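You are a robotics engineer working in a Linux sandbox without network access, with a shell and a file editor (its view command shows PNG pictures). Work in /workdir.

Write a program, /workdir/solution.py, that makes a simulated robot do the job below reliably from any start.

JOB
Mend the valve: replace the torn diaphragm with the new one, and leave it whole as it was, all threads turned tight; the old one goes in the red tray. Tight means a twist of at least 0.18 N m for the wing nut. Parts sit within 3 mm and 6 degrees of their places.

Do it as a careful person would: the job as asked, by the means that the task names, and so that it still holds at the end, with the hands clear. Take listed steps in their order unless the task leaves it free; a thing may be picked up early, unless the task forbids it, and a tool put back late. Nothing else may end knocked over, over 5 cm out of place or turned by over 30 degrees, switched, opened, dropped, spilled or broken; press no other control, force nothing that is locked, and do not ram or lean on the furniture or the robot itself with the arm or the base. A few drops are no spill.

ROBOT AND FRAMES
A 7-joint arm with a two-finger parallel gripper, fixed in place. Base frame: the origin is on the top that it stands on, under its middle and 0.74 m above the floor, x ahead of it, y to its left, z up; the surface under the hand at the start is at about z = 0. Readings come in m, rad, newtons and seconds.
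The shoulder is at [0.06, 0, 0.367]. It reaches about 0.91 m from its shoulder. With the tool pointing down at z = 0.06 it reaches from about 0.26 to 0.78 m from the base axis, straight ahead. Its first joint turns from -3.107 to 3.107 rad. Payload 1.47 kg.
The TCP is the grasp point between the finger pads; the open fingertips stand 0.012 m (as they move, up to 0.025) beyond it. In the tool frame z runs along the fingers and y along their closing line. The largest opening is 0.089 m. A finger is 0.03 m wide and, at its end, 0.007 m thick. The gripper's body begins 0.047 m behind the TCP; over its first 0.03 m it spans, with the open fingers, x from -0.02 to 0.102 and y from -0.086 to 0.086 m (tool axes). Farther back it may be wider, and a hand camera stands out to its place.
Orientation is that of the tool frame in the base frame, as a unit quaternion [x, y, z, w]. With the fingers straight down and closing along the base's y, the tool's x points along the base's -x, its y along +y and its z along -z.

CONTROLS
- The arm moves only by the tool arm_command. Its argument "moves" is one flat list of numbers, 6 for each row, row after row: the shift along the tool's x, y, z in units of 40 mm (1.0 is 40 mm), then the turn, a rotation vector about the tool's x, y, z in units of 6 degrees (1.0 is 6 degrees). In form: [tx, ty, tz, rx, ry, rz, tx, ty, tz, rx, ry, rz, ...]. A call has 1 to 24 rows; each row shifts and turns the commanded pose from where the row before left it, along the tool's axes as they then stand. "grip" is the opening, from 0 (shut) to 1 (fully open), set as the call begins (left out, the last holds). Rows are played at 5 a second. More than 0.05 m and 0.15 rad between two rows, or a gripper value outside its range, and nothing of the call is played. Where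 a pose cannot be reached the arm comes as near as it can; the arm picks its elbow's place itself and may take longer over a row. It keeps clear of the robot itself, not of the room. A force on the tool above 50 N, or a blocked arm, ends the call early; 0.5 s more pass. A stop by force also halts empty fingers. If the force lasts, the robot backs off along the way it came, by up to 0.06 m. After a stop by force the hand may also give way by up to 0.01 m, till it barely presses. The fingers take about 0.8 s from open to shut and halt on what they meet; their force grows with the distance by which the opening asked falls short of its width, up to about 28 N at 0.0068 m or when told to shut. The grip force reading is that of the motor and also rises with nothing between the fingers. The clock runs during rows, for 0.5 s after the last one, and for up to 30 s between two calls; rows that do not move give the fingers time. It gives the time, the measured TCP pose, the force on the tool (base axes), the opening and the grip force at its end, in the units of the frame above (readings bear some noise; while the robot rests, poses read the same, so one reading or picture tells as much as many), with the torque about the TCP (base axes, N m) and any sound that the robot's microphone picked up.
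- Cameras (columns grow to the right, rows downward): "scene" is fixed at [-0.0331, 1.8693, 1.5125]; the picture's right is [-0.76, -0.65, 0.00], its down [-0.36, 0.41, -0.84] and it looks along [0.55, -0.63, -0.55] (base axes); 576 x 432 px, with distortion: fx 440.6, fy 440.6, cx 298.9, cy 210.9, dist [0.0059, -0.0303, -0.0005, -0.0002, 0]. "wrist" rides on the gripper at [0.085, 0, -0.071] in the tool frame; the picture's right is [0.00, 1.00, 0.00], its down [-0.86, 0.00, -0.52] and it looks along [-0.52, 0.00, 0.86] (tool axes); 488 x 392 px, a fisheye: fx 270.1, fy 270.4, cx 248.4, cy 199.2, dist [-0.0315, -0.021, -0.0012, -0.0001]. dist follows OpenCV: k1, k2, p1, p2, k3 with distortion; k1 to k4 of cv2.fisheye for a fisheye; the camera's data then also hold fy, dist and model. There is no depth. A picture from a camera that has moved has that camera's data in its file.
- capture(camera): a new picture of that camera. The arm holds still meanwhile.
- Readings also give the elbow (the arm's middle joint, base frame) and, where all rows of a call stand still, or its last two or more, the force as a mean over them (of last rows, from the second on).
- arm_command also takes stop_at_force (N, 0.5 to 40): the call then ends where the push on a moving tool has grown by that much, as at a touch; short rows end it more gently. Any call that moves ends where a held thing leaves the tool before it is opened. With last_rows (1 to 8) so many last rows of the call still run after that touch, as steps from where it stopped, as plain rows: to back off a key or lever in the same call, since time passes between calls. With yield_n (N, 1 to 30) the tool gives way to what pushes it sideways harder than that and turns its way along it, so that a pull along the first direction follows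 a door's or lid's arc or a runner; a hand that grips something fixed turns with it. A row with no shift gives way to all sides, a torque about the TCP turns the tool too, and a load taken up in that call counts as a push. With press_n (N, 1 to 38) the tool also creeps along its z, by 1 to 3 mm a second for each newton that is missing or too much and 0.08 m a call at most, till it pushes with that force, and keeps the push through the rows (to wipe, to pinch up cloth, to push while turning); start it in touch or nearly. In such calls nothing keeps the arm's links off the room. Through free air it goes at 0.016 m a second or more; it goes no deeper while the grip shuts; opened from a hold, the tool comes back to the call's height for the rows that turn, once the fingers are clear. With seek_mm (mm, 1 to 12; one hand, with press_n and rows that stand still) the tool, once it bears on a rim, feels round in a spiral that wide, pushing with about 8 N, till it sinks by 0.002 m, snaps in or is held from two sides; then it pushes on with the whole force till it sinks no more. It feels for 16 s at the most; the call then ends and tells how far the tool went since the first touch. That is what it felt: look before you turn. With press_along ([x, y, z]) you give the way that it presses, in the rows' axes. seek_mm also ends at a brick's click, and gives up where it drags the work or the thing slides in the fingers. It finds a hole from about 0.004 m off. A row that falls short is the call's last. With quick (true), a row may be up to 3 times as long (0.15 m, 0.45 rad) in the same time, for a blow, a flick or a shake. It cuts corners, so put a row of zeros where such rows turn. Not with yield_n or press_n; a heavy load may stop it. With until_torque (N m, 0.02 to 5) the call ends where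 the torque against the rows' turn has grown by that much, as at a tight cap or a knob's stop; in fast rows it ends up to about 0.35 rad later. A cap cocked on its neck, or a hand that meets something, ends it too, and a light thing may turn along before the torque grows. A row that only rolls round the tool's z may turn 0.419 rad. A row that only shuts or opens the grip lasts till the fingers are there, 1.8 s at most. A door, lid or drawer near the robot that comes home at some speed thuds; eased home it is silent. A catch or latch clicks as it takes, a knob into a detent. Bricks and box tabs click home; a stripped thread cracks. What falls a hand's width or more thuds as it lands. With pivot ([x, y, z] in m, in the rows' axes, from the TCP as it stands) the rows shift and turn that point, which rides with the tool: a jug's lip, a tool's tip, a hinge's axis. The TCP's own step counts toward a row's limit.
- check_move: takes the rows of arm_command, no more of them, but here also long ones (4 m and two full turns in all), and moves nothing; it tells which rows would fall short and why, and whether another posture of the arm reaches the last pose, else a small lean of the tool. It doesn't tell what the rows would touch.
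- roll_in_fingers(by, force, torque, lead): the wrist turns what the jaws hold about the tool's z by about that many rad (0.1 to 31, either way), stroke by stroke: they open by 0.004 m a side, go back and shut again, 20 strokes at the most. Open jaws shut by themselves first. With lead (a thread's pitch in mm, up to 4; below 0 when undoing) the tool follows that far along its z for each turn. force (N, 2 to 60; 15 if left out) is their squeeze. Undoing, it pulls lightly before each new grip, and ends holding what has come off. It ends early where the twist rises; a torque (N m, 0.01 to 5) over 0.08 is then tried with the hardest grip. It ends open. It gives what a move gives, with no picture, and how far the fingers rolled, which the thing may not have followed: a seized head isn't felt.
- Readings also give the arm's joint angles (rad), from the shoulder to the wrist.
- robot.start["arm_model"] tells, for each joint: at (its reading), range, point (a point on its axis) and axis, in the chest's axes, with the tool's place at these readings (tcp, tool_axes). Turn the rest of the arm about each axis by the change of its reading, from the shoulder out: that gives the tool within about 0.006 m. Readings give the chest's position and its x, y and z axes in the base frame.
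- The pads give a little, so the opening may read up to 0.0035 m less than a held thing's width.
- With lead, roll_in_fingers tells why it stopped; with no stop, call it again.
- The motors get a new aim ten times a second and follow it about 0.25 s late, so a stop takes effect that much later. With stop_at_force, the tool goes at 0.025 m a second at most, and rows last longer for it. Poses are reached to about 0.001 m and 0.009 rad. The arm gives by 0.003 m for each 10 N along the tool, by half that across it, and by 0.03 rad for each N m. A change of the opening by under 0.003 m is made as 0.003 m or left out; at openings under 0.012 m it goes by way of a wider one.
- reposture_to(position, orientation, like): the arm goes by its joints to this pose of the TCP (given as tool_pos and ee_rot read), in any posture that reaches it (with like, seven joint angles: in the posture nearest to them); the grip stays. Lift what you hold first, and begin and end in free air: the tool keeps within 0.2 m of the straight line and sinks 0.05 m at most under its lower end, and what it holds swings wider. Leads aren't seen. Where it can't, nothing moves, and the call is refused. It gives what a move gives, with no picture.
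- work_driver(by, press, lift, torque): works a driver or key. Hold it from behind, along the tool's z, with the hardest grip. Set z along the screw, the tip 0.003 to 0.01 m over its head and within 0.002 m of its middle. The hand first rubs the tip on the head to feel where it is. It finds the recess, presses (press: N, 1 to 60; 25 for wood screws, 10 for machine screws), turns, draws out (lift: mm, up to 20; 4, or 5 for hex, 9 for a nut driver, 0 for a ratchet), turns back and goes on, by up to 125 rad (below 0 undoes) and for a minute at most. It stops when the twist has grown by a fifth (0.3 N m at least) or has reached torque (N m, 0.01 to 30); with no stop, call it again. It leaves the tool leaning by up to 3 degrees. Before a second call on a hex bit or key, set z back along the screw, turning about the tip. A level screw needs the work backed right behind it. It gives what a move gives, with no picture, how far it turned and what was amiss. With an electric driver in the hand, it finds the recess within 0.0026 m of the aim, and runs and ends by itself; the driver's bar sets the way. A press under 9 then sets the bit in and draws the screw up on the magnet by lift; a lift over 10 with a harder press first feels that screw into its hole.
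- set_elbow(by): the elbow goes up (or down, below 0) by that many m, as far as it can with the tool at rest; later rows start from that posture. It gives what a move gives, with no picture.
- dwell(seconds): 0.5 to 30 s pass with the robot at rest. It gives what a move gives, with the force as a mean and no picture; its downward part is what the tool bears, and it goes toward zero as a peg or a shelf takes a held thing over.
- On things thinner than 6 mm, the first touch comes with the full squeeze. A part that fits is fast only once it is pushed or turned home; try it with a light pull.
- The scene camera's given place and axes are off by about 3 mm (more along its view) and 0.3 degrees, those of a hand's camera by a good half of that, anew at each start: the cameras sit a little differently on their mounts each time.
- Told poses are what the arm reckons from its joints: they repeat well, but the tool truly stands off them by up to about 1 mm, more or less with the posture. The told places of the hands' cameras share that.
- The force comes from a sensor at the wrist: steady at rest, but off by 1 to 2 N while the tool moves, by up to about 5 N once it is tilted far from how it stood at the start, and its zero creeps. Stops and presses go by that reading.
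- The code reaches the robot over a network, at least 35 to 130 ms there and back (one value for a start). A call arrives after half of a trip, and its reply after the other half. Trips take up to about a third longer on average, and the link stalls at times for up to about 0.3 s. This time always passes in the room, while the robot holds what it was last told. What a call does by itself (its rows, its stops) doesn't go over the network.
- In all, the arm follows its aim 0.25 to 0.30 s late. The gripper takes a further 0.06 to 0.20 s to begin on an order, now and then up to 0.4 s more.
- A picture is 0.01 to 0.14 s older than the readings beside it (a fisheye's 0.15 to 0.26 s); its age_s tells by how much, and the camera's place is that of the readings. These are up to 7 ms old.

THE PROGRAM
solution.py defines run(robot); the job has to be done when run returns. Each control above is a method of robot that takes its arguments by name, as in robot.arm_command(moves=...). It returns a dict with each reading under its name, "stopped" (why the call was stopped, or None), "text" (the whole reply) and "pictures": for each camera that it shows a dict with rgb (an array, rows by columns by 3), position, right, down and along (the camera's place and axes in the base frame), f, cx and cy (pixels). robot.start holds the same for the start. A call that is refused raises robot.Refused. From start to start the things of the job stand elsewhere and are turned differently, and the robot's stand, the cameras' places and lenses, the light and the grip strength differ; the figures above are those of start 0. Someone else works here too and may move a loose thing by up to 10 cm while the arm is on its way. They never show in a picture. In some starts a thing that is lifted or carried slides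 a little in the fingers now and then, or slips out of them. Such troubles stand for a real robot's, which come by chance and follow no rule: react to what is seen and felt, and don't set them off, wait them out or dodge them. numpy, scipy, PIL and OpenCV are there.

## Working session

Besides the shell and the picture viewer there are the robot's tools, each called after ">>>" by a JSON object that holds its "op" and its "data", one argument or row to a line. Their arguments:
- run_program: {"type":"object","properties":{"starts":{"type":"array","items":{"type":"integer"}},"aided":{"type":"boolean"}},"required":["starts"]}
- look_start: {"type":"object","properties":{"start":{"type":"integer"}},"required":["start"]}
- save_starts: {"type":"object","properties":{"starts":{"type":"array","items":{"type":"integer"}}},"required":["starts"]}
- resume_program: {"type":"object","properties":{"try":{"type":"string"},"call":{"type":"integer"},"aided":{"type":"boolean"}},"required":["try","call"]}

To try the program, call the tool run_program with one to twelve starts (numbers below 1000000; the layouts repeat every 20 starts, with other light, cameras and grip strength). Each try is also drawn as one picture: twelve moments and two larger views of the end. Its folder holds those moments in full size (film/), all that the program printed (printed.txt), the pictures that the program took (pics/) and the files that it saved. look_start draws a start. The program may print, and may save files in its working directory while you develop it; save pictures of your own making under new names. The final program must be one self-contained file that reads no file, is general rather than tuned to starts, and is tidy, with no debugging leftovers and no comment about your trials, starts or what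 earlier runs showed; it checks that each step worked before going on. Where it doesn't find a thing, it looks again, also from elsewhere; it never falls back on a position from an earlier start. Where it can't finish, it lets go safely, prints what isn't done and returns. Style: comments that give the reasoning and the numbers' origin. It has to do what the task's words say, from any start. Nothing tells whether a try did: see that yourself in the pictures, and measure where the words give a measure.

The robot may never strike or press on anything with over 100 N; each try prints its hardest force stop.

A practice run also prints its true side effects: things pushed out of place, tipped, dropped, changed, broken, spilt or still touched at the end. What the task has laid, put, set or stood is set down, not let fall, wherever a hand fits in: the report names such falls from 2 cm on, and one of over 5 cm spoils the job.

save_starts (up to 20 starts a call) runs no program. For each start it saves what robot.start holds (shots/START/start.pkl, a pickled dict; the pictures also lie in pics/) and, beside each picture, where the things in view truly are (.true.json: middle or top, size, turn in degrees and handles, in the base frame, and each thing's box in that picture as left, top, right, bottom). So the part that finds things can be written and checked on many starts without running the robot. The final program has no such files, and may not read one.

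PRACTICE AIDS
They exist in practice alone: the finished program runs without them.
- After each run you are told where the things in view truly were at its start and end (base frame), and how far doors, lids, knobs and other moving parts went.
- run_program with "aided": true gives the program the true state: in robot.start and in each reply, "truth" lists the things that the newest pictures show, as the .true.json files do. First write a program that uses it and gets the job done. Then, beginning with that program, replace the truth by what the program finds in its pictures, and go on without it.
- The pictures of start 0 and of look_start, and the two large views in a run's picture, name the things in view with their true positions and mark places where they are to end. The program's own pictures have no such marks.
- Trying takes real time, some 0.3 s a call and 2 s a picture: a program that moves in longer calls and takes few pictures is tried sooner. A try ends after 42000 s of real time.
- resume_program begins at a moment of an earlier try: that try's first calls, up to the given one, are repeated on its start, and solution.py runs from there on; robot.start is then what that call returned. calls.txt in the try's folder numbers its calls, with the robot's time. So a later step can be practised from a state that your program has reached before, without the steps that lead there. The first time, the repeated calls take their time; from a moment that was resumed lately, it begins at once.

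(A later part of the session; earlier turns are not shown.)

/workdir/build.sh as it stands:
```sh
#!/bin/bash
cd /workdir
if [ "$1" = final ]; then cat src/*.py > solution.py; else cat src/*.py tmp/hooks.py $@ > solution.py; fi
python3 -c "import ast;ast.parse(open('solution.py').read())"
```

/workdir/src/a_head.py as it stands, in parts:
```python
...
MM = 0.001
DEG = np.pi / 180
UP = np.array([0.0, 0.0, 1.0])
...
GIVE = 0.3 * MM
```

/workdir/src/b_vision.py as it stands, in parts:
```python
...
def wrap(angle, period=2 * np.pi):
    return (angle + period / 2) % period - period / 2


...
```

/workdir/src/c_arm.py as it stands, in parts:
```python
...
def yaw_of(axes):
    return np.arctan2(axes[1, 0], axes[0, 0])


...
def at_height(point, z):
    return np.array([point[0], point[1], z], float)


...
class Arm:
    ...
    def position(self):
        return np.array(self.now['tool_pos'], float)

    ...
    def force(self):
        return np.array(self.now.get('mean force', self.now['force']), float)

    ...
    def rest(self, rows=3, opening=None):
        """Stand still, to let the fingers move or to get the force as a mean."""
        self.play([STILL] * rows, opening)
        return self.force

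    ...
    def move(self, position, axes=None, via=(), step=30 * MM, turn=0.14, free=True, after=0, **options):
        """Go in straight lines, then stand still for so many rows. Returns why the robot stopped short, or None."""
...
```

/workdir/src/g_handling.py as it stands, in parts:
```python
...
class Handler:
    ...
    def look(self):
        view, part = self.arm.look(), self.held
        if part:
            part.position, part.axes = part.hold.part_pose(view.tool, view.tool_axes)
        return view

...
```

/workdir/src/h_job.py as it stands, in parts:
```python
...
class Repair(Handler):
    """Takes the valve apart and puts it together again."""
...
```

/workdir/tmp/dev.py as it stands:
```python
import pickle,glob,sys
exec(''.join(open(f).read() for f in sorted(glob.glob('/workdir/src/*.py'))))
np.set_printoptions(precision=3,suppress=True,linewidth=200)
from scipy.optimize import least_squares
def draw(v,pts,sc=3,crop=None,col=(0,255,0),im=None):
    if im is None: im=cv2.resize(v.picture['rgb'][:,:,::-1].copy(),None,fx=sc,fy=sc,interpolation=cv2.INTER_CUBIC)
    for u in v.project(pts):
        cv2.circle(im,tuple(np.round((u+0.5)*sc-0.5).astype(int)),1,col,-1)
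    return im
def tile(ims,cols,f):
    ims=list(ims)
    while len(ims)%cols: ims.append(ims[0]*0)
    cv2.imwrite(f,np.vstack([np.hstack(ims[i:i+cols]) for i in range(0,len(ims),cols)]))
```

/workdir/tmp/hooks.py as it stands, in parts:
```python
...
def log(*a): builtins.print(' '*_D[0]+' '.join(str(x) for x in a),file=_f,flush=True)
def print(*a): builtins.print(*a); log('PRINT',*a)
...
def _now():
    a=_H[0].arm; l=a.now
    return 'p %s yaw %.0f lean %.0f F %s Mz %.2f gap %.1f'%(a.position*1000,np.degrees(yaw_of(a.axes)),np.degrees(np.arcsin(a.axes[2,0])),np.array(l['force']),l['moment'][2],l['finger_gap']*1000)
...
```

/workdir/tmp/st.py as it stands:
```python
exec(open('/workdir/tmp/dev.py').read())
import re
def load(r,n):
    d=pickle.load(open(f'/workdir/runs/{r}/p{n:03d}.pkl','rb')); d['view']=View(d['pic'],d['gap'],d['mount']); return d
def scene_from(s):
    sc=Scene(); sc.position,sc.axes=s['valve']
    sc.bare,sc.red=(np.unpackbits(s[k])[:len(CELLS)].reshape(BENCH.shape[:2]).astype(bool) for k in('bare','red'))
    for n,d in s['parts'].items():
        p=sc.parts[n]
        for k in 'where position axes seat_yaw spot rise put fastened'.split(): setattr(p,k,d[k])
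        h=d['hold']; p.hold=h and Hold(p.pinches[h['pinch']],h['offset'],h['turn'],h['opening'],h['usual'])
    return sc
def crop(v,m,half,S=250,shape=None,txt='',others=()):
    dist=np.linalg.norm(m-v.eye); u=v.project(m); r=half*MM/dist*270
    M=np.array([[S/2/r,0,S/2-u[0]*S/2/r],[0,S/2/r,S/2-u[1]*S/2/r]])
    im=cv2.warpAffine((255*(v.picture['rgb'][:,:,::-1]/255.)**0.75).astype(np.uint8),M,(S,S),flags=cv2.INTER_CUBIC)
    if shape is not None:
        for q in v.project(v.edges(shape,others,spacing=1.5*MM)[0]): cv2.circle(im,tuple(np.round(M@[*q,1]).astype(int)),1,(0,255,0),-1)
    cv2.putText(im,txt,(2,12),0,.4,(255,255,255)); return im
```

View /workdir/tmp/a.png

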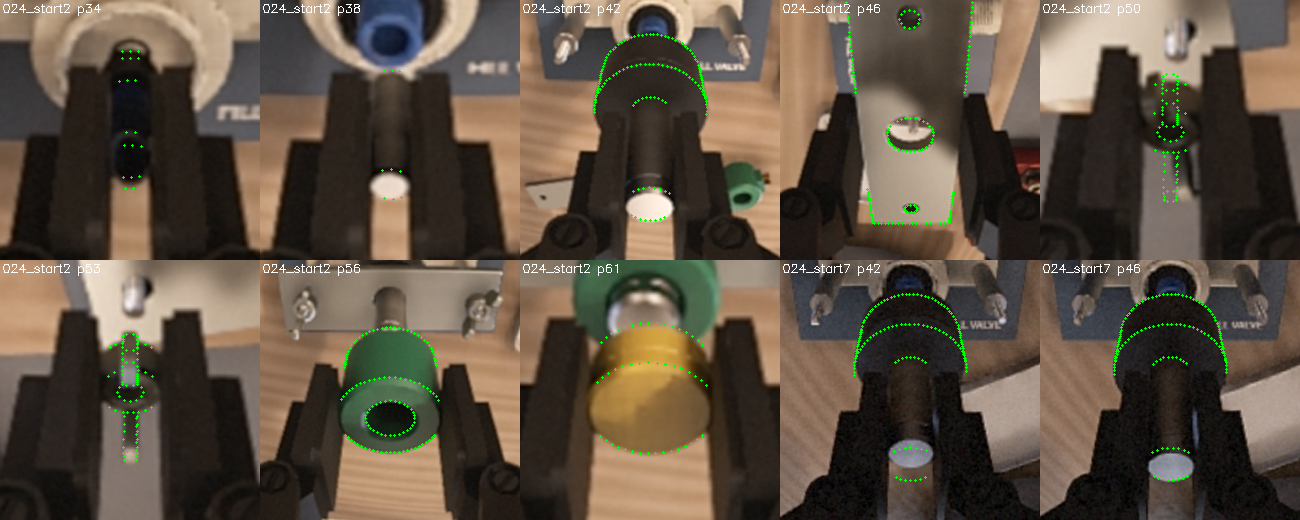

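```bash
cd /workdir && awk '/valve p53/,/valve p56/' runs/024_start14/log.txt | cut -c1-150 | grep -v close_on | cut -d' ' -f2- | sed 's/(first wing nut:valve)//; s/lean -*0//' ; awk '/set_down\(second/,/take_from_valve\(bracket/' runs/024_start2/log.txt | cut -c1-200; grep -h "valve p" runs/024_start{0,2,4,7}/log.txt | awk '{print $NF}' | sort -n | head -5 | tr '\n' ' '
```

```text
valve p53 True [ 0.8 -0.6] 0.93 agree 0.64
c493 p53 press() ->  p [ 326.9 -122.4  107. ] yaw 65  F [-0.3  0.8 -2.8] Mz 0.00 gap 12.2 
c493 p53 insert(first wing nut:hand) ->  p [ 326.9 -122.4  107. ] yaw 65  F [-0.3  0.8 -2.8] Mz 0.00 gap 12.2 
1009s c493 > screw_on
 c494 p53 turn_nut -> False rise 4.20 p [ 327.1 -122.3  106. ] yaw -115  F [-13.    4.6  21.1] Mz 0.02 gap 11.5 
 c499 p53 turn_nut -> False rise 3.80 p [ 326.6 -121.3  106.5] yaw -115  F [3.1 1.5 0.3] Mz 0.02 gap 11.5 
 c504 p53 turn_nut -> False rise 3.40 p [ 325.4 -122.1  105.1] yaw -115  F [-0.5 -4.  -0.2] Mz 0.01 gap 11.5 
 c508 p53 turn_nut -> False rise 3.00 p [ 325.6 -121.7  104.9] yaw -115  F [ 2.2 -2.5 -6.6] Mz 0.03 gap 11.5 
 c513 p53 turn_nut -> False rise 2.60 p [ 325.2 -120.9  104.8] yaw -115  F [-3.  -0.5  0.3] Mz -0.02 gap 11.5 
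 c517 p53 turn_nut -> False rise 2.20 p [ 324.9 -121.4  104.5] yaw -115  F [-2.8 -0.3 -0.3] Mz 0.00 gap 11.5 
 c522 p53 turn_nut -> False rise 1.80 p [ 324.6 -121.9  103.7] yaw -115  F [-6.7 -1.4  0.2] Mz -0.02 gap 11.5 
 c528 p53 turn_nut -> False rise 1.40 p [ 324.5 -121.6  103.3] yaw -115  F [-4.8  1.1  0.4] Mz 0.02 gap 11.5 
 c535 p53 turn_nut -> False rise 1.00 p [ 324.7 -121.4  102.5] yaw -114  F [-7.3  1.1  9.4] Mz -0.02 gap 11.5 
 c541 p53 turn_nut -> False rise 0.60 p [ 323.6 -121.6  102.5] yaw -115  F [-4.6 -2.4  0.2] Mz -0.02 gap 11.5 
 c545 p53 turn_nut -> False rise 0.20 p [ 323.8 -121.   102.3] yaw -115  F [-2.2 -2.  -1.2] Mz -0.04 gap 11.5 
 c549 p53 turn_nut -> False rise -0.20 p [ 324.1 -120.6  102.2] yaw -115  F [-5.7  0.   0.1] Mz -0.01 gap 11.5 
 ! c555 1160.8 stopped in row 3: the torque grew by the amount asked; the commanded pose is now the measured one 
 c555 p53 turn_nut -> True rise -0.22 p [ 323.1 -121.8  101.9] yaw 56  F [-1.7 -1.5  1.9] Mz 0.04 gap 11.5 
 c556 p53 turn_nut -> False rise -0.24 p [ 323.1 -121.7  101.9] yaw 51  F [-5.5 -2.2  2.2] Mz 0.14 gap 11.5 
 c557 p53 turn_nut -> False rise -0.25 p [ 323.  -121.6  101.9] yaw 47  F [-6.8 -2.4  3.3] Mz 0.15 gap 11.5 
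 c558 p53 turn_nut -> False rise -0.26 p [ 323.  -121.5  101.9] yaw 42  F [-4.3  0.   2.5] Mz 0.22 gap 11.5 
 c559 p53 turn_nut -> False rise -0.27 p [ 322.9 -121.5  101.8] yaw 37  F [-6.3 -0.2  4.1] Mz 0.19 gap 11.5 
 c560 p53 turn_nut -> False rise -0.28 p [ 322.8 -121.4  101.8] yaw 32  F [-5.6  0.1  4.2] Mz 0.22 gap 11.9 
 c561 p53 turn_nut -> False rise -0.29 p [ 322.7 -121.   101.8] yaw 27  F [-4.9 -0.2  1.5] Mz 0.31 gap 11.9 
 c561 p53 tighten -> True p [ 322.7 -121.   101.8] yaw 27  F [-4.9 -0.2  1.5] Mz 0.31 gap 11.9 
c563 > pick_up(coil:loose)
part p54 coil True [-0.3 -0.2] 0.0 agree 0.79 TRUE-est [0.7 0.1 0. ] tilt 0/0 yaw -0
c568 p54 approach(coil:lost) ->  p [351.9  71.8  42.6] yaw 14  F [-0.3 -1.3  0.1] Mz -0.01 gap 56.2 
part p55 coil True [ 0.8 -0.2] 0.0 agree 0.73 TRUE-est [-0.2  0.3  0. ] tilt 0/0 yaw -0
c572 p55 lift(coil:lost) ->  p [351.5  71.9  54.6] yaw 14  F [-0.4 -1.2 -0.8] Mz -0.02 gap 33.8 
c572 > fit(coil:hand)
valve p56 True [-2.3  1.4] -0.75 agree 0.43
439s c199 > set_down(second wing nut:hand, bench)
 ! c201 444.3 stopped in row 17: the held thing left the tool; the commanded pose is now the measured one 
c202 X set_down(second wing nut:hand, bench) the second wing nut has shifted in the fingers | p [592.2 168.8  41.2] yaw 18 lean 0 F [-0.4 -0.3 -0.3] Mz 0.01 gap 2.9 q [ 0.2  0.8  0.1  1.8 -0.2  0.5  0
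PRINT Setback: the second wing nut has shifted in the fingers.
446s c202 > get_clear()
448s c204 > set_down(second wing nut:hand, bench)
 c210 p15 let_go(second wing nut:hand) ->  p [591.8 167.1  83.5] yaw 17 lean 0 F [-0.3 -0.2 -0.4] Mz 0.00 gap 36.0 
 part p16 second wing nut True [-6.  -4.8] 5.4 agree 0.56 TRUE-est [ 0.3 -0.9  0. ] tilt 0/0 yaw -165
456s c211 > take_from_valve(bracket:valve)
0.57 0.59 0.60 0.60 0.60 
```

```bash
cd /workdir && cat > tmp/x_spike.py <<'EOF'
def _run(robot):
    job=Repair(robot); arm=job.arm
    log(_now(),arm.now['joint angles'])
    p=arm.position.copy()
    r=arm.move(p-22*MM*UP,step=1.5*MM,free=False,stop_at_force=3); log(r,_now(),arm.now['text'][:900])
    for k in range(3):
        arm.move(p,free=True); 
        r=arm.move(p-22*MM*UP,step=1.5*MM,free=False,stop_at_force=3); log(r,_now())
    arm.move(p,free=True); 
    for k in range(16):
        arm.move(p-k*1.2*MM*UP,free=False,after=2); log(_now(),arm.force)
    job.look(); log([t for t in arm.now['truth'] if 'torn' in t['name'] or 'red' in t['name']])
EOF
./build.sh tmp/x_spike.py
```

```text
(no output)
```

>>> {"op": "resume_program", "data": {
  "try": "024_start14",
  "call": 264,
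  "aided": true
}}

```text
start 14: the program ran to its end; ended at 601 s after 25 calls; force stops 2, the hardest at 50 N; side effects: fv torn is still touched; picture: runs/025_start14/film.png
truly, at the start (base frame, m): fill valve body middle [0.357, -0.155, 0.043], turned 130.0 degrees; new diaphragm middle [0.177, -0.127, 0.013], turned 165.0 degrees; clamp bracket middle [0.357, -0.155, 0.072], turned 130.0 degrees; solenoid coil middle [0.361, -0.152, 0.09], turned 130.0 degrees; wing nut middle [0.384, -0.188, 0.083], turned 130.0 degrees; wing nut middle [0.329, -0.122, 0.083], turned 130.0 degrees; coil cap middle [0.357, -0.155, 0.112], turned 130.0 degrees; scrap top [0.14, -0.265, 0.004], turned 180.0 degrees; grey work tray middle [0.649, -0.21, 0.008], turned -180.0 degrees; white spares tray middle [0.177, -0.127, 0.006], turned 165.0 degrees
truly, at the end (base frame, m): fill valve body middle [0.356, -0.154, 0.043], turned 130.0 degrees; new diaphragm middle [0.177, -0.127, 0.013], turned 165.0 degrees; valve bonnet middle [0.44, 0.125, 0.034], turned 108.0 degrees; clamp bracket middle [0.466, 0.001, 0.003], turned -180.0 degrees; solenoid coil middle [0.357, 0.073, 0.015], turned 104.0 degrees; wing nut middle [0.524, 0.105, 0.008], turned 175.0 degrees; coil cap middle [0.369, 0.161, 0.006], turned 118.0 degrees; torn diaphragm middle [0.173, -0.235, 0.013], turned 25.0 degrees; scrap top [0.14, -0.265, 0.004], turned 180.0 degrees; red tray middle [0.14, -0.265, 0.013], turned 180.0 degrees; white spares tray middle [0.177, -0.127, 0.006], turned 165.0 degrees; valve leaflet middle [0.385, -0.485, 0.133], turned -179.0 degrees
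```

```bash
cd /workdir; cat runs/025_start14/log.txt | cut -c1-260
```

```text
p [ 172.2 -235.1   50.4] yaw -65 lean 0 F [-0.2 -0.5  0.2] Mz 0.00 gap 7.9 [-0.682, 0.26, -0.183, 2.857, 1.028, 0.054, -0.756]
! c1 570.2 stopped in row 11: the force on the tool passed its limit at 50 N (the readings are from after the stop); the commanded pose is now the measured one 
stopped in row 11: the force on the tool passed its limit at 50 N (the readings are from after the stop); the commanded pose is now the measured one p [ 172.7 -235.4   36.9] yaw -65 lean 0 F [-0.4 -0.6  0. ] Mz -0.02 gap 7.9 time_s: 570.2
tool_pos: [0.1727, -0.2354, 0.0369]
ee_rot: [0.844, -0.536, 0.0, 0.0]
force: [-0.4, -0.6, 0.0]
moment: [0.08, -0.06, -0.02]
finger_gap: 0.0079
grip_force: 28.0
joint angles: [-0.838, 0.339, -0.009, 2.801, 1.22, 0.003, -0.935]
elbow: [0.158, -0.1089, 0.6259]
joints allow a turn about the tool's z of: [4.189, -4.014]
chest position: [-0.0002, -0.0002, 0.3669]
chest axes: [[1.0, 0.0, 0.0], [0.0, 1.0, 0.0], [0.0, 0.0, 1.0]]
stops so far: 1, the hardest at 50 N
stopped in row 11: the force on the tool passed its limit at 50 N (the readings are from after the stop); the commanded pose is now the measured one
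stopped in row 11: the force on the tool changed by as much as was asked; the commanded pose now lies on the row's line, as far along as the tool got p [ 172.8 -235.1   36.9] yaw -65 lean 0 F [-0.5 -0.5  0.2] Mz -0.01 gap 7.9
stopped in row 11: the force on the tool changed by as much as was asked; the commanded pose now lies on the row's line, as far along as the tool got p [ 172.8 -235.3   36.7] yaw -65 lean 0 F [ 0.  -0.8  0.6] Mz -0.01 gap 7.9
stopped in row 12: the force on the tool changed by as much as was asked; the commanded pose now lies on the row's line, as far along as the tool got p [ 172.1 -235.6   36.4] yaw -65 lean 0 F [-0.4  0.   4.5] Mz -0.01 gap 7.9
p [ 172.1 -235.    49.9] yaw -65 lean 0 F [ 0.  -0.7  0.3] Mz -0.02 gap 7.9 [-0.1 -0.8  0.3]
p [ 172.  -235.    48.6] yaw -65 lean 0 F [-0.3 -0.5  0.3] Mz -0.01 gap 7.9 [-0.2 -0.6  0.3]
p [ 172.  -235.    47.7] yaw -65 lean 0 F [-0.3 -0.6  0.3] Mz 0.00 gap 7.9 [-0.3 -0.6  0.2]
p [ 172.1 -235.    46.5] yaw -65 lean 0 F [-0.1 -0.6  0.2] Mz 0.00 gap 7.9 [-0.1 -0.5  0.1]
p [ 172.2 -234.9   45.4] yaw -65 lean 0 F [-0.2 -0.6  0.3] Mz -0.01 gap 7.9 [-0.2 -0.7  0.2]
p [ 172.2 -235.    44.1] yaw -65 lean 0 F [ 0.1 -0.6  0.3] Mz -0.01 gap 7.9 [-0.  -0.6  0.4]
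p [ 172.3 -235.1   43.1] yaw -65 lean 0 F [ 0.1 -0.8  0.3] Mz -0.01 gap 7.9 [ 0.1 -0.7  0.3]
p [ 172.3 -235.    41.9] yaw -65 lean 0 F [ 0.  -0.7  0.3] Mz 0.00 gap 7.9 [-0.  -0.7  0.3]
p [ 172.3 -234.8   40.4] yaw -65 lean 0 F [-0.4 -0.7  0.1] Mz -0.01 gap 7.9 [-0.3 -0.7  0.1]
p [ 172.3 -234.9   39.4] yaw -65 lean 0 F [-0.3 -0.7  0.2] Mz -0.01 gap 7.9 [-0.3 -0.7  0.2]
p [ 172.2 -234.9   38.3] yaw -65 lean 0 F [-0.3 -0.6  0.1] Mz 0.00 gap 7.9 [-0.3 -0.6  0.1]
p [ 172.  -234.8   36.7] yaw -65 lean 0 F [-0.4 -0.6  0.1] Mz 0.01 gap 7.9 [-0.4 -0.7  0.2]
p [ 171.9 -234.7   36.4] yaw -65 lean 0 F [-0.3 -0.2  4.4] Mz 0.00 gap 7.9 [-0.6  0.   3. ]
! c22 598.9 stopped in row 1: the force on the tool passed its limit at 50 N (the readings are from after the stop); the commanded pose is now the measured one 
p [ 171.9 -234.5   36.3] yaw -65 lean 0 F [-0.4 -0.7  0.4] Mz 0.00 gap 8.3 [-0.4 -0.7  0.4]
p [ 171.8 -234.5   36.3] yaw -65 lean 0 F [-1.  -0.1 10.1] Mz 0.01 gap 7.9 [-1.2 -0.  10.8]
p [ 172.  -234.4   36.2] yaw -65 lean 0 F [-2.3  0.9 14.7] Mz -0.02 gap 7.9 [-2.4  1.1 16. ]
[{'name': 'torn diaphragm', 'centre': [0.173, -0.235, 0.013], 'size': [0.026, 0.026, 0.018], 'yaw': 25.0, 'tilt': 0, 'foot_top_z': [0.004, 0.022]}, {'name': 'red tray', 'centre': [0.14, -0.265, 0.013], 'size': [0.14, 0.12, 0.025], 'yaw': 180.0, 'tilt': 0, 'foo
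END cpu 0
```

```bash
cd /workdir; cat > tmp/x_spike.py <<'EOF'
def _run(robot):
    job=Repair(robot); arm=job.arm
    def tr(msg):
        job.look(); t=[t for t in arm.now['truth'] if 'torn' in t['name']]
        log(msg,_now(),'grip',arm.now['grip_force'],t and (t[0]['centre'],t[0]['tilt'],t[0]['size'])); return np.array(t[0]['centre'])
    p=arm.position.copy()
    arm.move(p-13*MM*UP,step=1.5*MM); arm.rest(4,0.037); c=tr('open')
    for g in (14,13,12,11,10,9):
        p=at_height(c,0.037); arm.move(p); arm.rest(5,g*MM); tr('closed %d'%g)
        arm.move(p+14*MM*UP,step=4*MM); arm.move(p+[0,0,0.05],step=20*MM); arm.move(p+[0.03,0,0.05],step=20*MM);arm.move(p+[0,0,0.014],step=20*MM); tr(' lifted')
        for k in range(2):
            r=arm.move(p-8*MM*UP,step=1.5*MM,free=False,stop_at_force=3); log('  down',(r or '')[:50],_now())
            if k==0: arm.move(p+5*MM*UP)
        fs=[]
        for k in range(2): arm.move(arm.aim-MM*UP,free=False,after=2); fs.append(arm.force[2]); fs.append(arm.now['force'][2])
        log('  push',np.array(fs),_now())
        arm.move(arm.aim+np.clip(arm.force[2]-1,0,8)*GIVE*UP,free=False)
        arm.rest(4,0.037); c=tr(' open')
EOF
./build.sh tmp/x_spike.py
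```

```text
(no output)
```

>>> {"op": "resume_program", "data": {
  "try": "024_start14",
  "call": 264,
  "aided": true
}}

```text
start 14: the program ran to its end; ended at 687 s after 99 calls; force stops 5, the hardest at 91 N; side effects: none; picture: runs/026_start14/film.png
truly, at the start (base frame, m): fill valve body middle [0.357, -0.155, 0.043], turned 130.0 degrees; new diaphragm middle [0.177, -0.127, 0.013], turned 165.0 degrees; clamp bracket middle [0.357, -0.155, 0.072], turned 130.0 degrees; solenoid coil middle [0.361, -0.152, 0.09], turned 130.0 degrees; wing nut middle [0.384, -0.188, 0.083], turned 130.0 degrees; wing nut middle [0.329, -0.122, 0.083], turned 130.0 degrees; coil cap middle [0.357, -0.155, 0.112], turned 130.0 degrees; scrap top [0.14, -0.265, 0.004], turned 180.0 degrees; grey work tray middle [0.649, -0.21, 0.008], turned -180.0 degrees; white spares tray middle [0.177, -0.127, 0.006], turned 165.0 degrees
truly, at the end (base frame, m): fill valve body middle [0.356, -0.154, 0.043], turned 130.0 degrees; new diaphragm middle [0.177, -0.127, 0.013], turned 165.0 degrees; valve bonnet middle [0.44, 0.125, 0.034], turned 108.0 degrees; clamp bracket middle [0.466, 0.001, 0.003], turned -180.0 degrees; solenoid coil middle [0.357, 0.073, 0.015], turned 104.0 degrees; wing nut middle [0.524, 0.105, 0.008], turned 175.0 degrees; coil cap middle [0.369, 0.161, 0.006], turned 118.0 degrees; torn diaphragm middle [0.189, -0.222, 0.013], turned 43.0 degrees; scrap top [0.158, -0.255, 0.004], turned 179.0 degrees; red tray middle [0.158, -0.255, 0.013], turned 179.0 degrees; white spares tray middle [0.177, -0.127, 0.006], turned 165.0 degrees; valve leaflet middle [0.385, -0.485, 0.133], turned -179.0 degrees
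```

```bash
cd /workdir; cat runs/026_start14/log.txt | cut -c1-200 | sed 's/yaw -65 lean -*0//'
```

```text
open p [ 172.3 -235.2   37.7]  F [-0.2 -0.8  0.2] Mz -0.02 gap 37.1 grip 0.1 ([0.181, -0.232, 0.013], 0, [0.026, 0.026, 0.018])
closed 14 p [ 180.5 -232.3   37.5]  F [-0.3 -0.6  0.6] Mz -0.01 gap 14.4 grip 0.8 ([0.181, -0.233, 0.013], 0, [0.026, 0.026, 0.018])
 lifted p [ 180.9 -232.5   50.8]  F [ 0.  -0.6 -0.1] Mz 0.00 gap 14.4 grip 1.2 ([0.181, -0.233, 0.026], 0, [0.026, 0.026, 0.018])
  down stopped in row 11: the force on the tool changed b p [ 180.4 -232.    37. ]  F [-0.1 -0.6  0.1] Mz -0.01 gap 14.4
! c14 587.5 stopped in row 9: the force on the tool passed its limit at 56 N (the readings are from after the stop); the commanded pose is now the measured one 
  down stopped in row 9: the force on the tool passed its p [ 182.1 -232.    32.4]  F [ 0.  -0.8  1.8] Mz 0.00 gap 14.4
! c15 588.5 stopped in row 2: the held thing left the tool; the commanded pose is now the measured one 
! c16 589.8 stopped in row 3: the force on the tool passed its limit at 91 N (the readings are from after the stop); the commanded pose is now the measured one 
  push [0.4 0.4 7.5 0. ] p [ 181.2 -231.4   32.4]  F [ 0.1 -0.2  0. ] Mz 0.00 gap 14.4
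 open p [ 181.1 -231.6   34.1]  F [-0.2 -0.6  0.1] Mz -0.01 gap 37.1 grip 0.1 ([0.183, -0.232, 0.013], 0, [0.026, 0.026, 0.018])
closed 13 p [ 183.  -231.7   36.7]  F [-0.4 -0.5  0.7] Mz -0.01 gap 14.0 grip 0.9 ([0.184, -0.232, 0.013], 0, [0.026, 0.026, 0.018])
 lifted p [ 182.7 -232.4   51. ]  F [-0.3 -0.5  0.1] Mz 0.00 gap 14.0 grip 1.3 ([0.183, -0.233, 0.027], 0, [0.026, 0.026, 0.018])
  down stopped in row 13: the force on the tool changed b p [ 183.4 -232.3   35.6]  F [-0.2 -0.7  0.1] Mz -0.01 gap 13.7
! c30 606.9 stopped in row 9: the force on the tool passed its limit at 55 N (the readings are from after the stop); the commanded pose is now the measured one 
  down stopped in row 9: the force on the tool passed its p [ 182.6 -231.9   32.7]  F [-0.1  0.3  3.5] Mz -0.01 gap 13.0
  push [ 6.3 10.2 11.8 11.9] p [ 182.3 -231.5   32.7]  F [ 0.1  2.6 11.9] Mz -0.05 gap 14.0
 open p [ 182.5 -231.4   33. ]  F [-0.2 -0.6  0.5] Mz -0.01 gap 37.4 grip 0.0 ([0.182, -0.231, 0.013], 0, [0.026, 0.026, 0.018])
! c37 615.4 stopped in row 5: the held thing left the tool; the commanded pose is now the measured one 
closed 12 p [ 182.1 -231.4   37.2]  F [-0.3 -1.   0.4] Mz -0.02 gap 13.0 grip 2.9 ([0.182, -0.231, 0.013], 0, [0.026, 0.026, 0.018])
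 lifted p [ 181.9 -230.5   50.8]  F [-0.4 -0.6 -0.3] Mz 0.00 gap 12.2 grip 1.7 ([0.182, -0.23, 0.027], 0, [0.026, 0.026, 0.018])
  down stopped in row 12: the force on the tool changed b p [ 182.3 -231.    36.9]  F [-0.3 -0.6  0.3] Mz 0.00 gap 13.7
  down stopped in row 6: the force on the tool changed by p [ 182.1 -230.8   37.1]  F [-0.3 -0.4  0.6] Mz -0.01 gap 14.0
  push [5.3 5.1 9.7 9.6] p [ 182.2 -230.8   37. ]  F [-0.1  1.   9.6] Mz -0.03 gap 14.0
 open p [ 182.1 -230.9   37. ]  F [-0.1 -0.5  0.3] Mz -0.02 gap 36.4 grip 0.1 ([0.192, -0.226, 0.013], 0, [0.026, 0.026, 0.018])
! c53 634.5 stopped in row 5: the force on the tool passed its limit at 50 N (the readings are from after the stop); the commanded pose is now the measured one 
closed 11 p [ 192.  -225.7   37.3]  F [-2.6  0.   6.7] Mz -0.02 gap 14.4 grip 1.6 ([0.191, -0.225, 0.013], 2, [0.026, 0.026, 0.018])
! c55 635.5 stopped in row 3: the held thing left the tool; the commanded pose is now the measured one 
 lifted p [ 192.5 -225.9   51.1]  F [-0.2 -0.8  0.5] Mz 0.00 gap 11.9 grip 2.7 ([0.192, -0.225, 0.027], 0, [0.026, 0.026, 0.018])
  down stopped in row 11: the force on the tool changed b p [ 191.3 -225.7   38. ]  F [-1.3  0.4  4. ] Mz 0.01 gap 11.9
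  down stopped in row 5: the force on the tool changed by p [ 192.  -225.9   37.7]  F [-0.2 -0.7  0.2] Mz 0.00 gap 12.2
! c63 645.5 stopped in row 3: the held thing left the tool; the commanded pose is now the measured one 
  push [2.2 3.  4.4 4.4] p [ 191.5 -226.3   37.3]  F [-1.1 -1.1  4.4] Mz 0.01 gap 12.2
! c65 647.8 stopped in row 1: the held thing left the tool; the commanded pose is now the measured one 
 open p [ 191.6 -226.3   37.2]  F [-0.5 -0.7  0.3] Mz 0.00 gap 36.7 grip 0.1 ([0.191, -0.225, 0.013], 0, [0.026, 0.026, 0.018])
closed 10 p [ 190.8 -225.2   37.7]  F [-0.7 -0.7  3. ] Mz 0.00 gap 11.5 grip 3.5 ([0.191, -0.224, 0.013], 1, [0.026, 0.026, 0.018])
 lifted p [ 191.3 -225.1   51.2]  F [-0.2 -0.6 -0.1] Mz 0.00 gap 11.5 grip 3.4 ([0.191, -0.225, 0.027], 1, [0.026, 0.026, 0.018])
  down stopped in row 11: the force on the tool changed b p [ 191.2 -225.5   37.2]  F [-0.1 -0.9  0.1] Mz 0.00 gap 11.5
  down stopped in row 6: the force on the tool changed by p [ 191.3 -224.9   36.4]  F [-0.3 -0.5  0.1] Mz -0.01 gap 11.5
  push [1.9 0.9 5.6 5. ] p [ 191.1 -224.9   35.7]  F [-0.4  0.2  5. ] Mz -0.03 gap 11.5
 open p [ 191.1 -224.9   35.6]  F [-0.2 -0.4  0.2] Mz -0.02 gap 37.1 grip 0.0 ([0.191, -0.224, 0.013], 0, [0.026, 0.026, 0.018])
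closed 9 p [ 191.3 -224.1   37.5]  F [ 0.1 -0.1  3.3] Mz -0.02 gap 10.8 grip 5.1 ([0.189, -0.223, 0.013], 2, [0.026, 0.026, 0.018])
! c87 672.6 stopped in row 2: the force on the tool passed its limit at 50 N (the readings are from after the stop); the commanded pose is now the measured one 
 lifted p [ 190.7 -223.9   51.8]  F [-0.1 -0.5  0.1] Mz 0.00 gap 10.8 grip 4.5 ([0.188, -0.222, 0.027], 1, [0.026, 0.026, 0.018])
  down stopped in row 12: the force on the tool changed b p [ 191.3 -224.5   37.4]  F [-0.1 -0.4  0.2] Mz -0.02 gap 11.2
  down stopped in row 6: the force on the tool changed by p [ 190.9 -224.5   37. ]  F [ 0.  -0.5  0. ] Mz -0.01 gap 10.8
  push [4.  4.1 2.9 1.7] p [ 191.3 -223.9   35.7]  F [0.6 0.5 1.7] Mz 0.00 gap 10.8
 open p [ 191.4 -223.9   35.7]  F [-0.2 -0.6  0. ] Mz 0.00 gap 36.7 grip 0.1 ([0.189, -0.222, 0.013], 0, [0.026, 0.026, 0.018])
END cpu 0
```

```bash
cd /workdir; for s in 4 7; do grep -h "coil" runs/024_start$s/log.txt | grep -v "> \(set_down\|pick_up\|take\|fit\)" | cut -c1-140 | sed 's/lean -*0//' | head -13; echo; done; cat > tmp/t13.py <<'EOF'
exec(open('/workdir/tmp/st.py').read())
for rr in ('024_start4','024_start7'):
  out=[]
  for f in sorted(glob.glob('runs/'+rr+'/p*.pkl')):
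    d=pickle.load(open(f,'rb')); t=[t for t in d['truth'] if 'solenoid' in t['name']]; P=d['parts']['coil']
    if t and P['position'] is not None:
        s='%s %.0f'%(P['where'],np.degrees(wrap(t[0]['yaw']*DEG-yaw_of(P['axes'])-np.pi/2)))
        if not out or not out[-1].endswith(s): out.append(f[-8:-4]+' '+s)
  print(out)
EOF
python3 tmp/t13.py
```

```text
 c37 p11 approach(coil:valve) ->  p [ 460.3 -110.   117.8] yaw 52  F [-0.3  0.1  0.2] Mz -0.01 gap 56.2 
 c38 p11 close_on(coil:valve) ->  p [ 460.4 -110.1  117.8] yaw 52  F [ 0.1 -0.1  0.1] Mz -0.01 gap 33.9 
 c40 p11 lift(coil:valve) ->  p [ 459.6 -109.8  160.5] yaw 52  F [ 0.1  0.1 -0.9] Mz -0.01 gap 33.9 
 c46 p11 let_go(coil:hand) ->  p [360.1  92.5  85.5] yaw 17  F [-0.1 -0.1 -0.2] Mz 0.00 gap 56.2 
 part p12 coil True [0.4 0.1] 0.0 agree 0.58 TRUE-est [-1.1 -0.8  0. ] tilt 0/0 yaw -6
 part p54 coil True [ 0.2 -0.1] 0.0 agree 0.58 TRUE-est [-1.3 -0.7  0. ] tilt 0/0 yaw -6
 c591 p54 approach(coil:lost) ->  p [360.3  92.3  42.4] yaw 17  F [ 0.1 -0.2 -0.4] Mz 0.00 gap 56.2 
 part p55 coil True [0.1 0.1] 0.0 agree 0.55 TRUE-est [-1.4 -0.8  0. ] tilt 0/0 yaw -6
 c593 p55 close_on(coil:lost) ->  p [360.2  92.4  42.5] yaw 17  F [-0.1  0.1 -0.1] Mz 0.00 gap 33.5 
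 c595 p55 lift(coil:lost) ->  p [360.7  92.1  54.5] yaw 17  F [-0.1  0.  -1.3] Mz 0.00 gap 33.5 
 c606 p56 insert(coil:hand) ->  p [ 458.2 -108.5  117. ] yaw 52 lean -1 F [-1.3 -1.2  4. ] Mz 0.02 gap 33.5 
 c609 p56 let_go(coil:hand) ->  p [ 456.5 -106.1  156.7] yaw 53 lean -1 F [ 0.2  0.  -0.3] Mz -0.01 gap 56.2 
 c613 p58 check_seat(coil:valve) ->  loose TRUE-est [-0.5  2.1  0. ] tilt 0/0 yaw 1 

 c36 p11 approach(coil:valve) ->  p [354.9 -63.9 118.1] yaw -31  F [-0.1  0.   0.1] Mz 0.00 gap 56.1 
 c37 p11 close_on(coil:valve) ->  p [355.  -64.  118.1] yaw -31  F [-0.2 -0.2  0.2] Mz 0.00 gap 34.0 
 c39 p11 lift(coil:valve) ->  p [354.7 -64.1 161.4] yaw -31  F [ 0.1  0.  -0.4] Mz -0.02 gap 34.0 
 c45 p11 let_go(coil:hand) ->  p [375.7 111.9  85.7] yaw 19  F [ 0.1 -0.1  0. ] Mz 0.00 gap 56.1 
 part p12 coil True [1.  0.2] 0.0 agree 0.83 TRUE-est [-0.  -0.7  0. ] tilt 0/0 yaw 6
 part p58 coil True [-0.1 -0.1] 0.0 agree 0.80 TRUE-est [ 0.1 -0.6  0. ] tilt 0/0 yaw 6
 c635 p58 approach(coil:lost) ->  p [376.6 112.1  42.6] yaw 20  F [ 0.3  0.1 -0.1] Mz 0.01 gap 56.1 
 part p59 coil True [-0.2 -0. ] 0.0 agree 0.86 TRUE-est [ 0.2 -0.6  0. ] tilt 0/0 yaw 6
 c637 p59 close_on(coil:lost) ->  p [376.5 112.2  42.5] yaw 20  F [0.5 0.  0.3] Mz 0.01 gap 33.6 
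 c639 p59 lift(coil:lost) ->  p [376.2 111.5  55.1] yaw 20  F [ 0.1  0.1 -0.9] Mz 0.00 gap 33.6 
 c646 p60 insert(coil:hand) ->  p [354.5 -61.  117.7] yaw -31  F [-0.1 -0.1  0.4] Mz 0.00 gap 33.6 
 c649 p60 let_go(coil:hand) ->  p [355.1 -60.5 159.9] yaw -31  F [0.4 0.  0.1] Mz 0.00 gap 56.1 
 c653 p62 check_seat(coil:valve) ->  loose TRUE-est [1.4 0.5 0. ] tilt 0/0 yaw 0 

['p002 valve -0', 'p012 loose -6', 'p055 lost -6', 'p056 hand -6', 'p057 valve -7', 'p059 loose 1', 'p060 lost 1', 'p061 hand 0', 'p062 valve 0', 'p068 valve 1']
['p002 valve -0', 'p012 loose 6', 'p059 lost 6', 'p060 hand 5', 'p061 valve 5', 'p063 loose 0', 'p064 lost 0', 'p065 hand 1', 'p066 valve 1', 'p074 valve 0']
```

```bash
cd /workdir; ls; wc -l src/*; cat build.sh
```

```text
build.sh
pics
runs
shots
solution.py
src
start0
tmp
   20 src/a_head.py
  402 src/b_vision.py
  172 src/c_arm.py
  124 src/d_parts.py
  298 src/e_scene.py
  170 src/f_grips.py
  326 src/g_handling.py
  345 src/h_job.py
 1857 total
#!/bin/bash
cd /workdir
if [ "$1" = final ]; then cat src/*.py > solution.py; else cat src/*.py tmp/hooks.py $@ > solution.py; fi
python3 -c "import ast;ast.parse(open('solution.py').read())"
```

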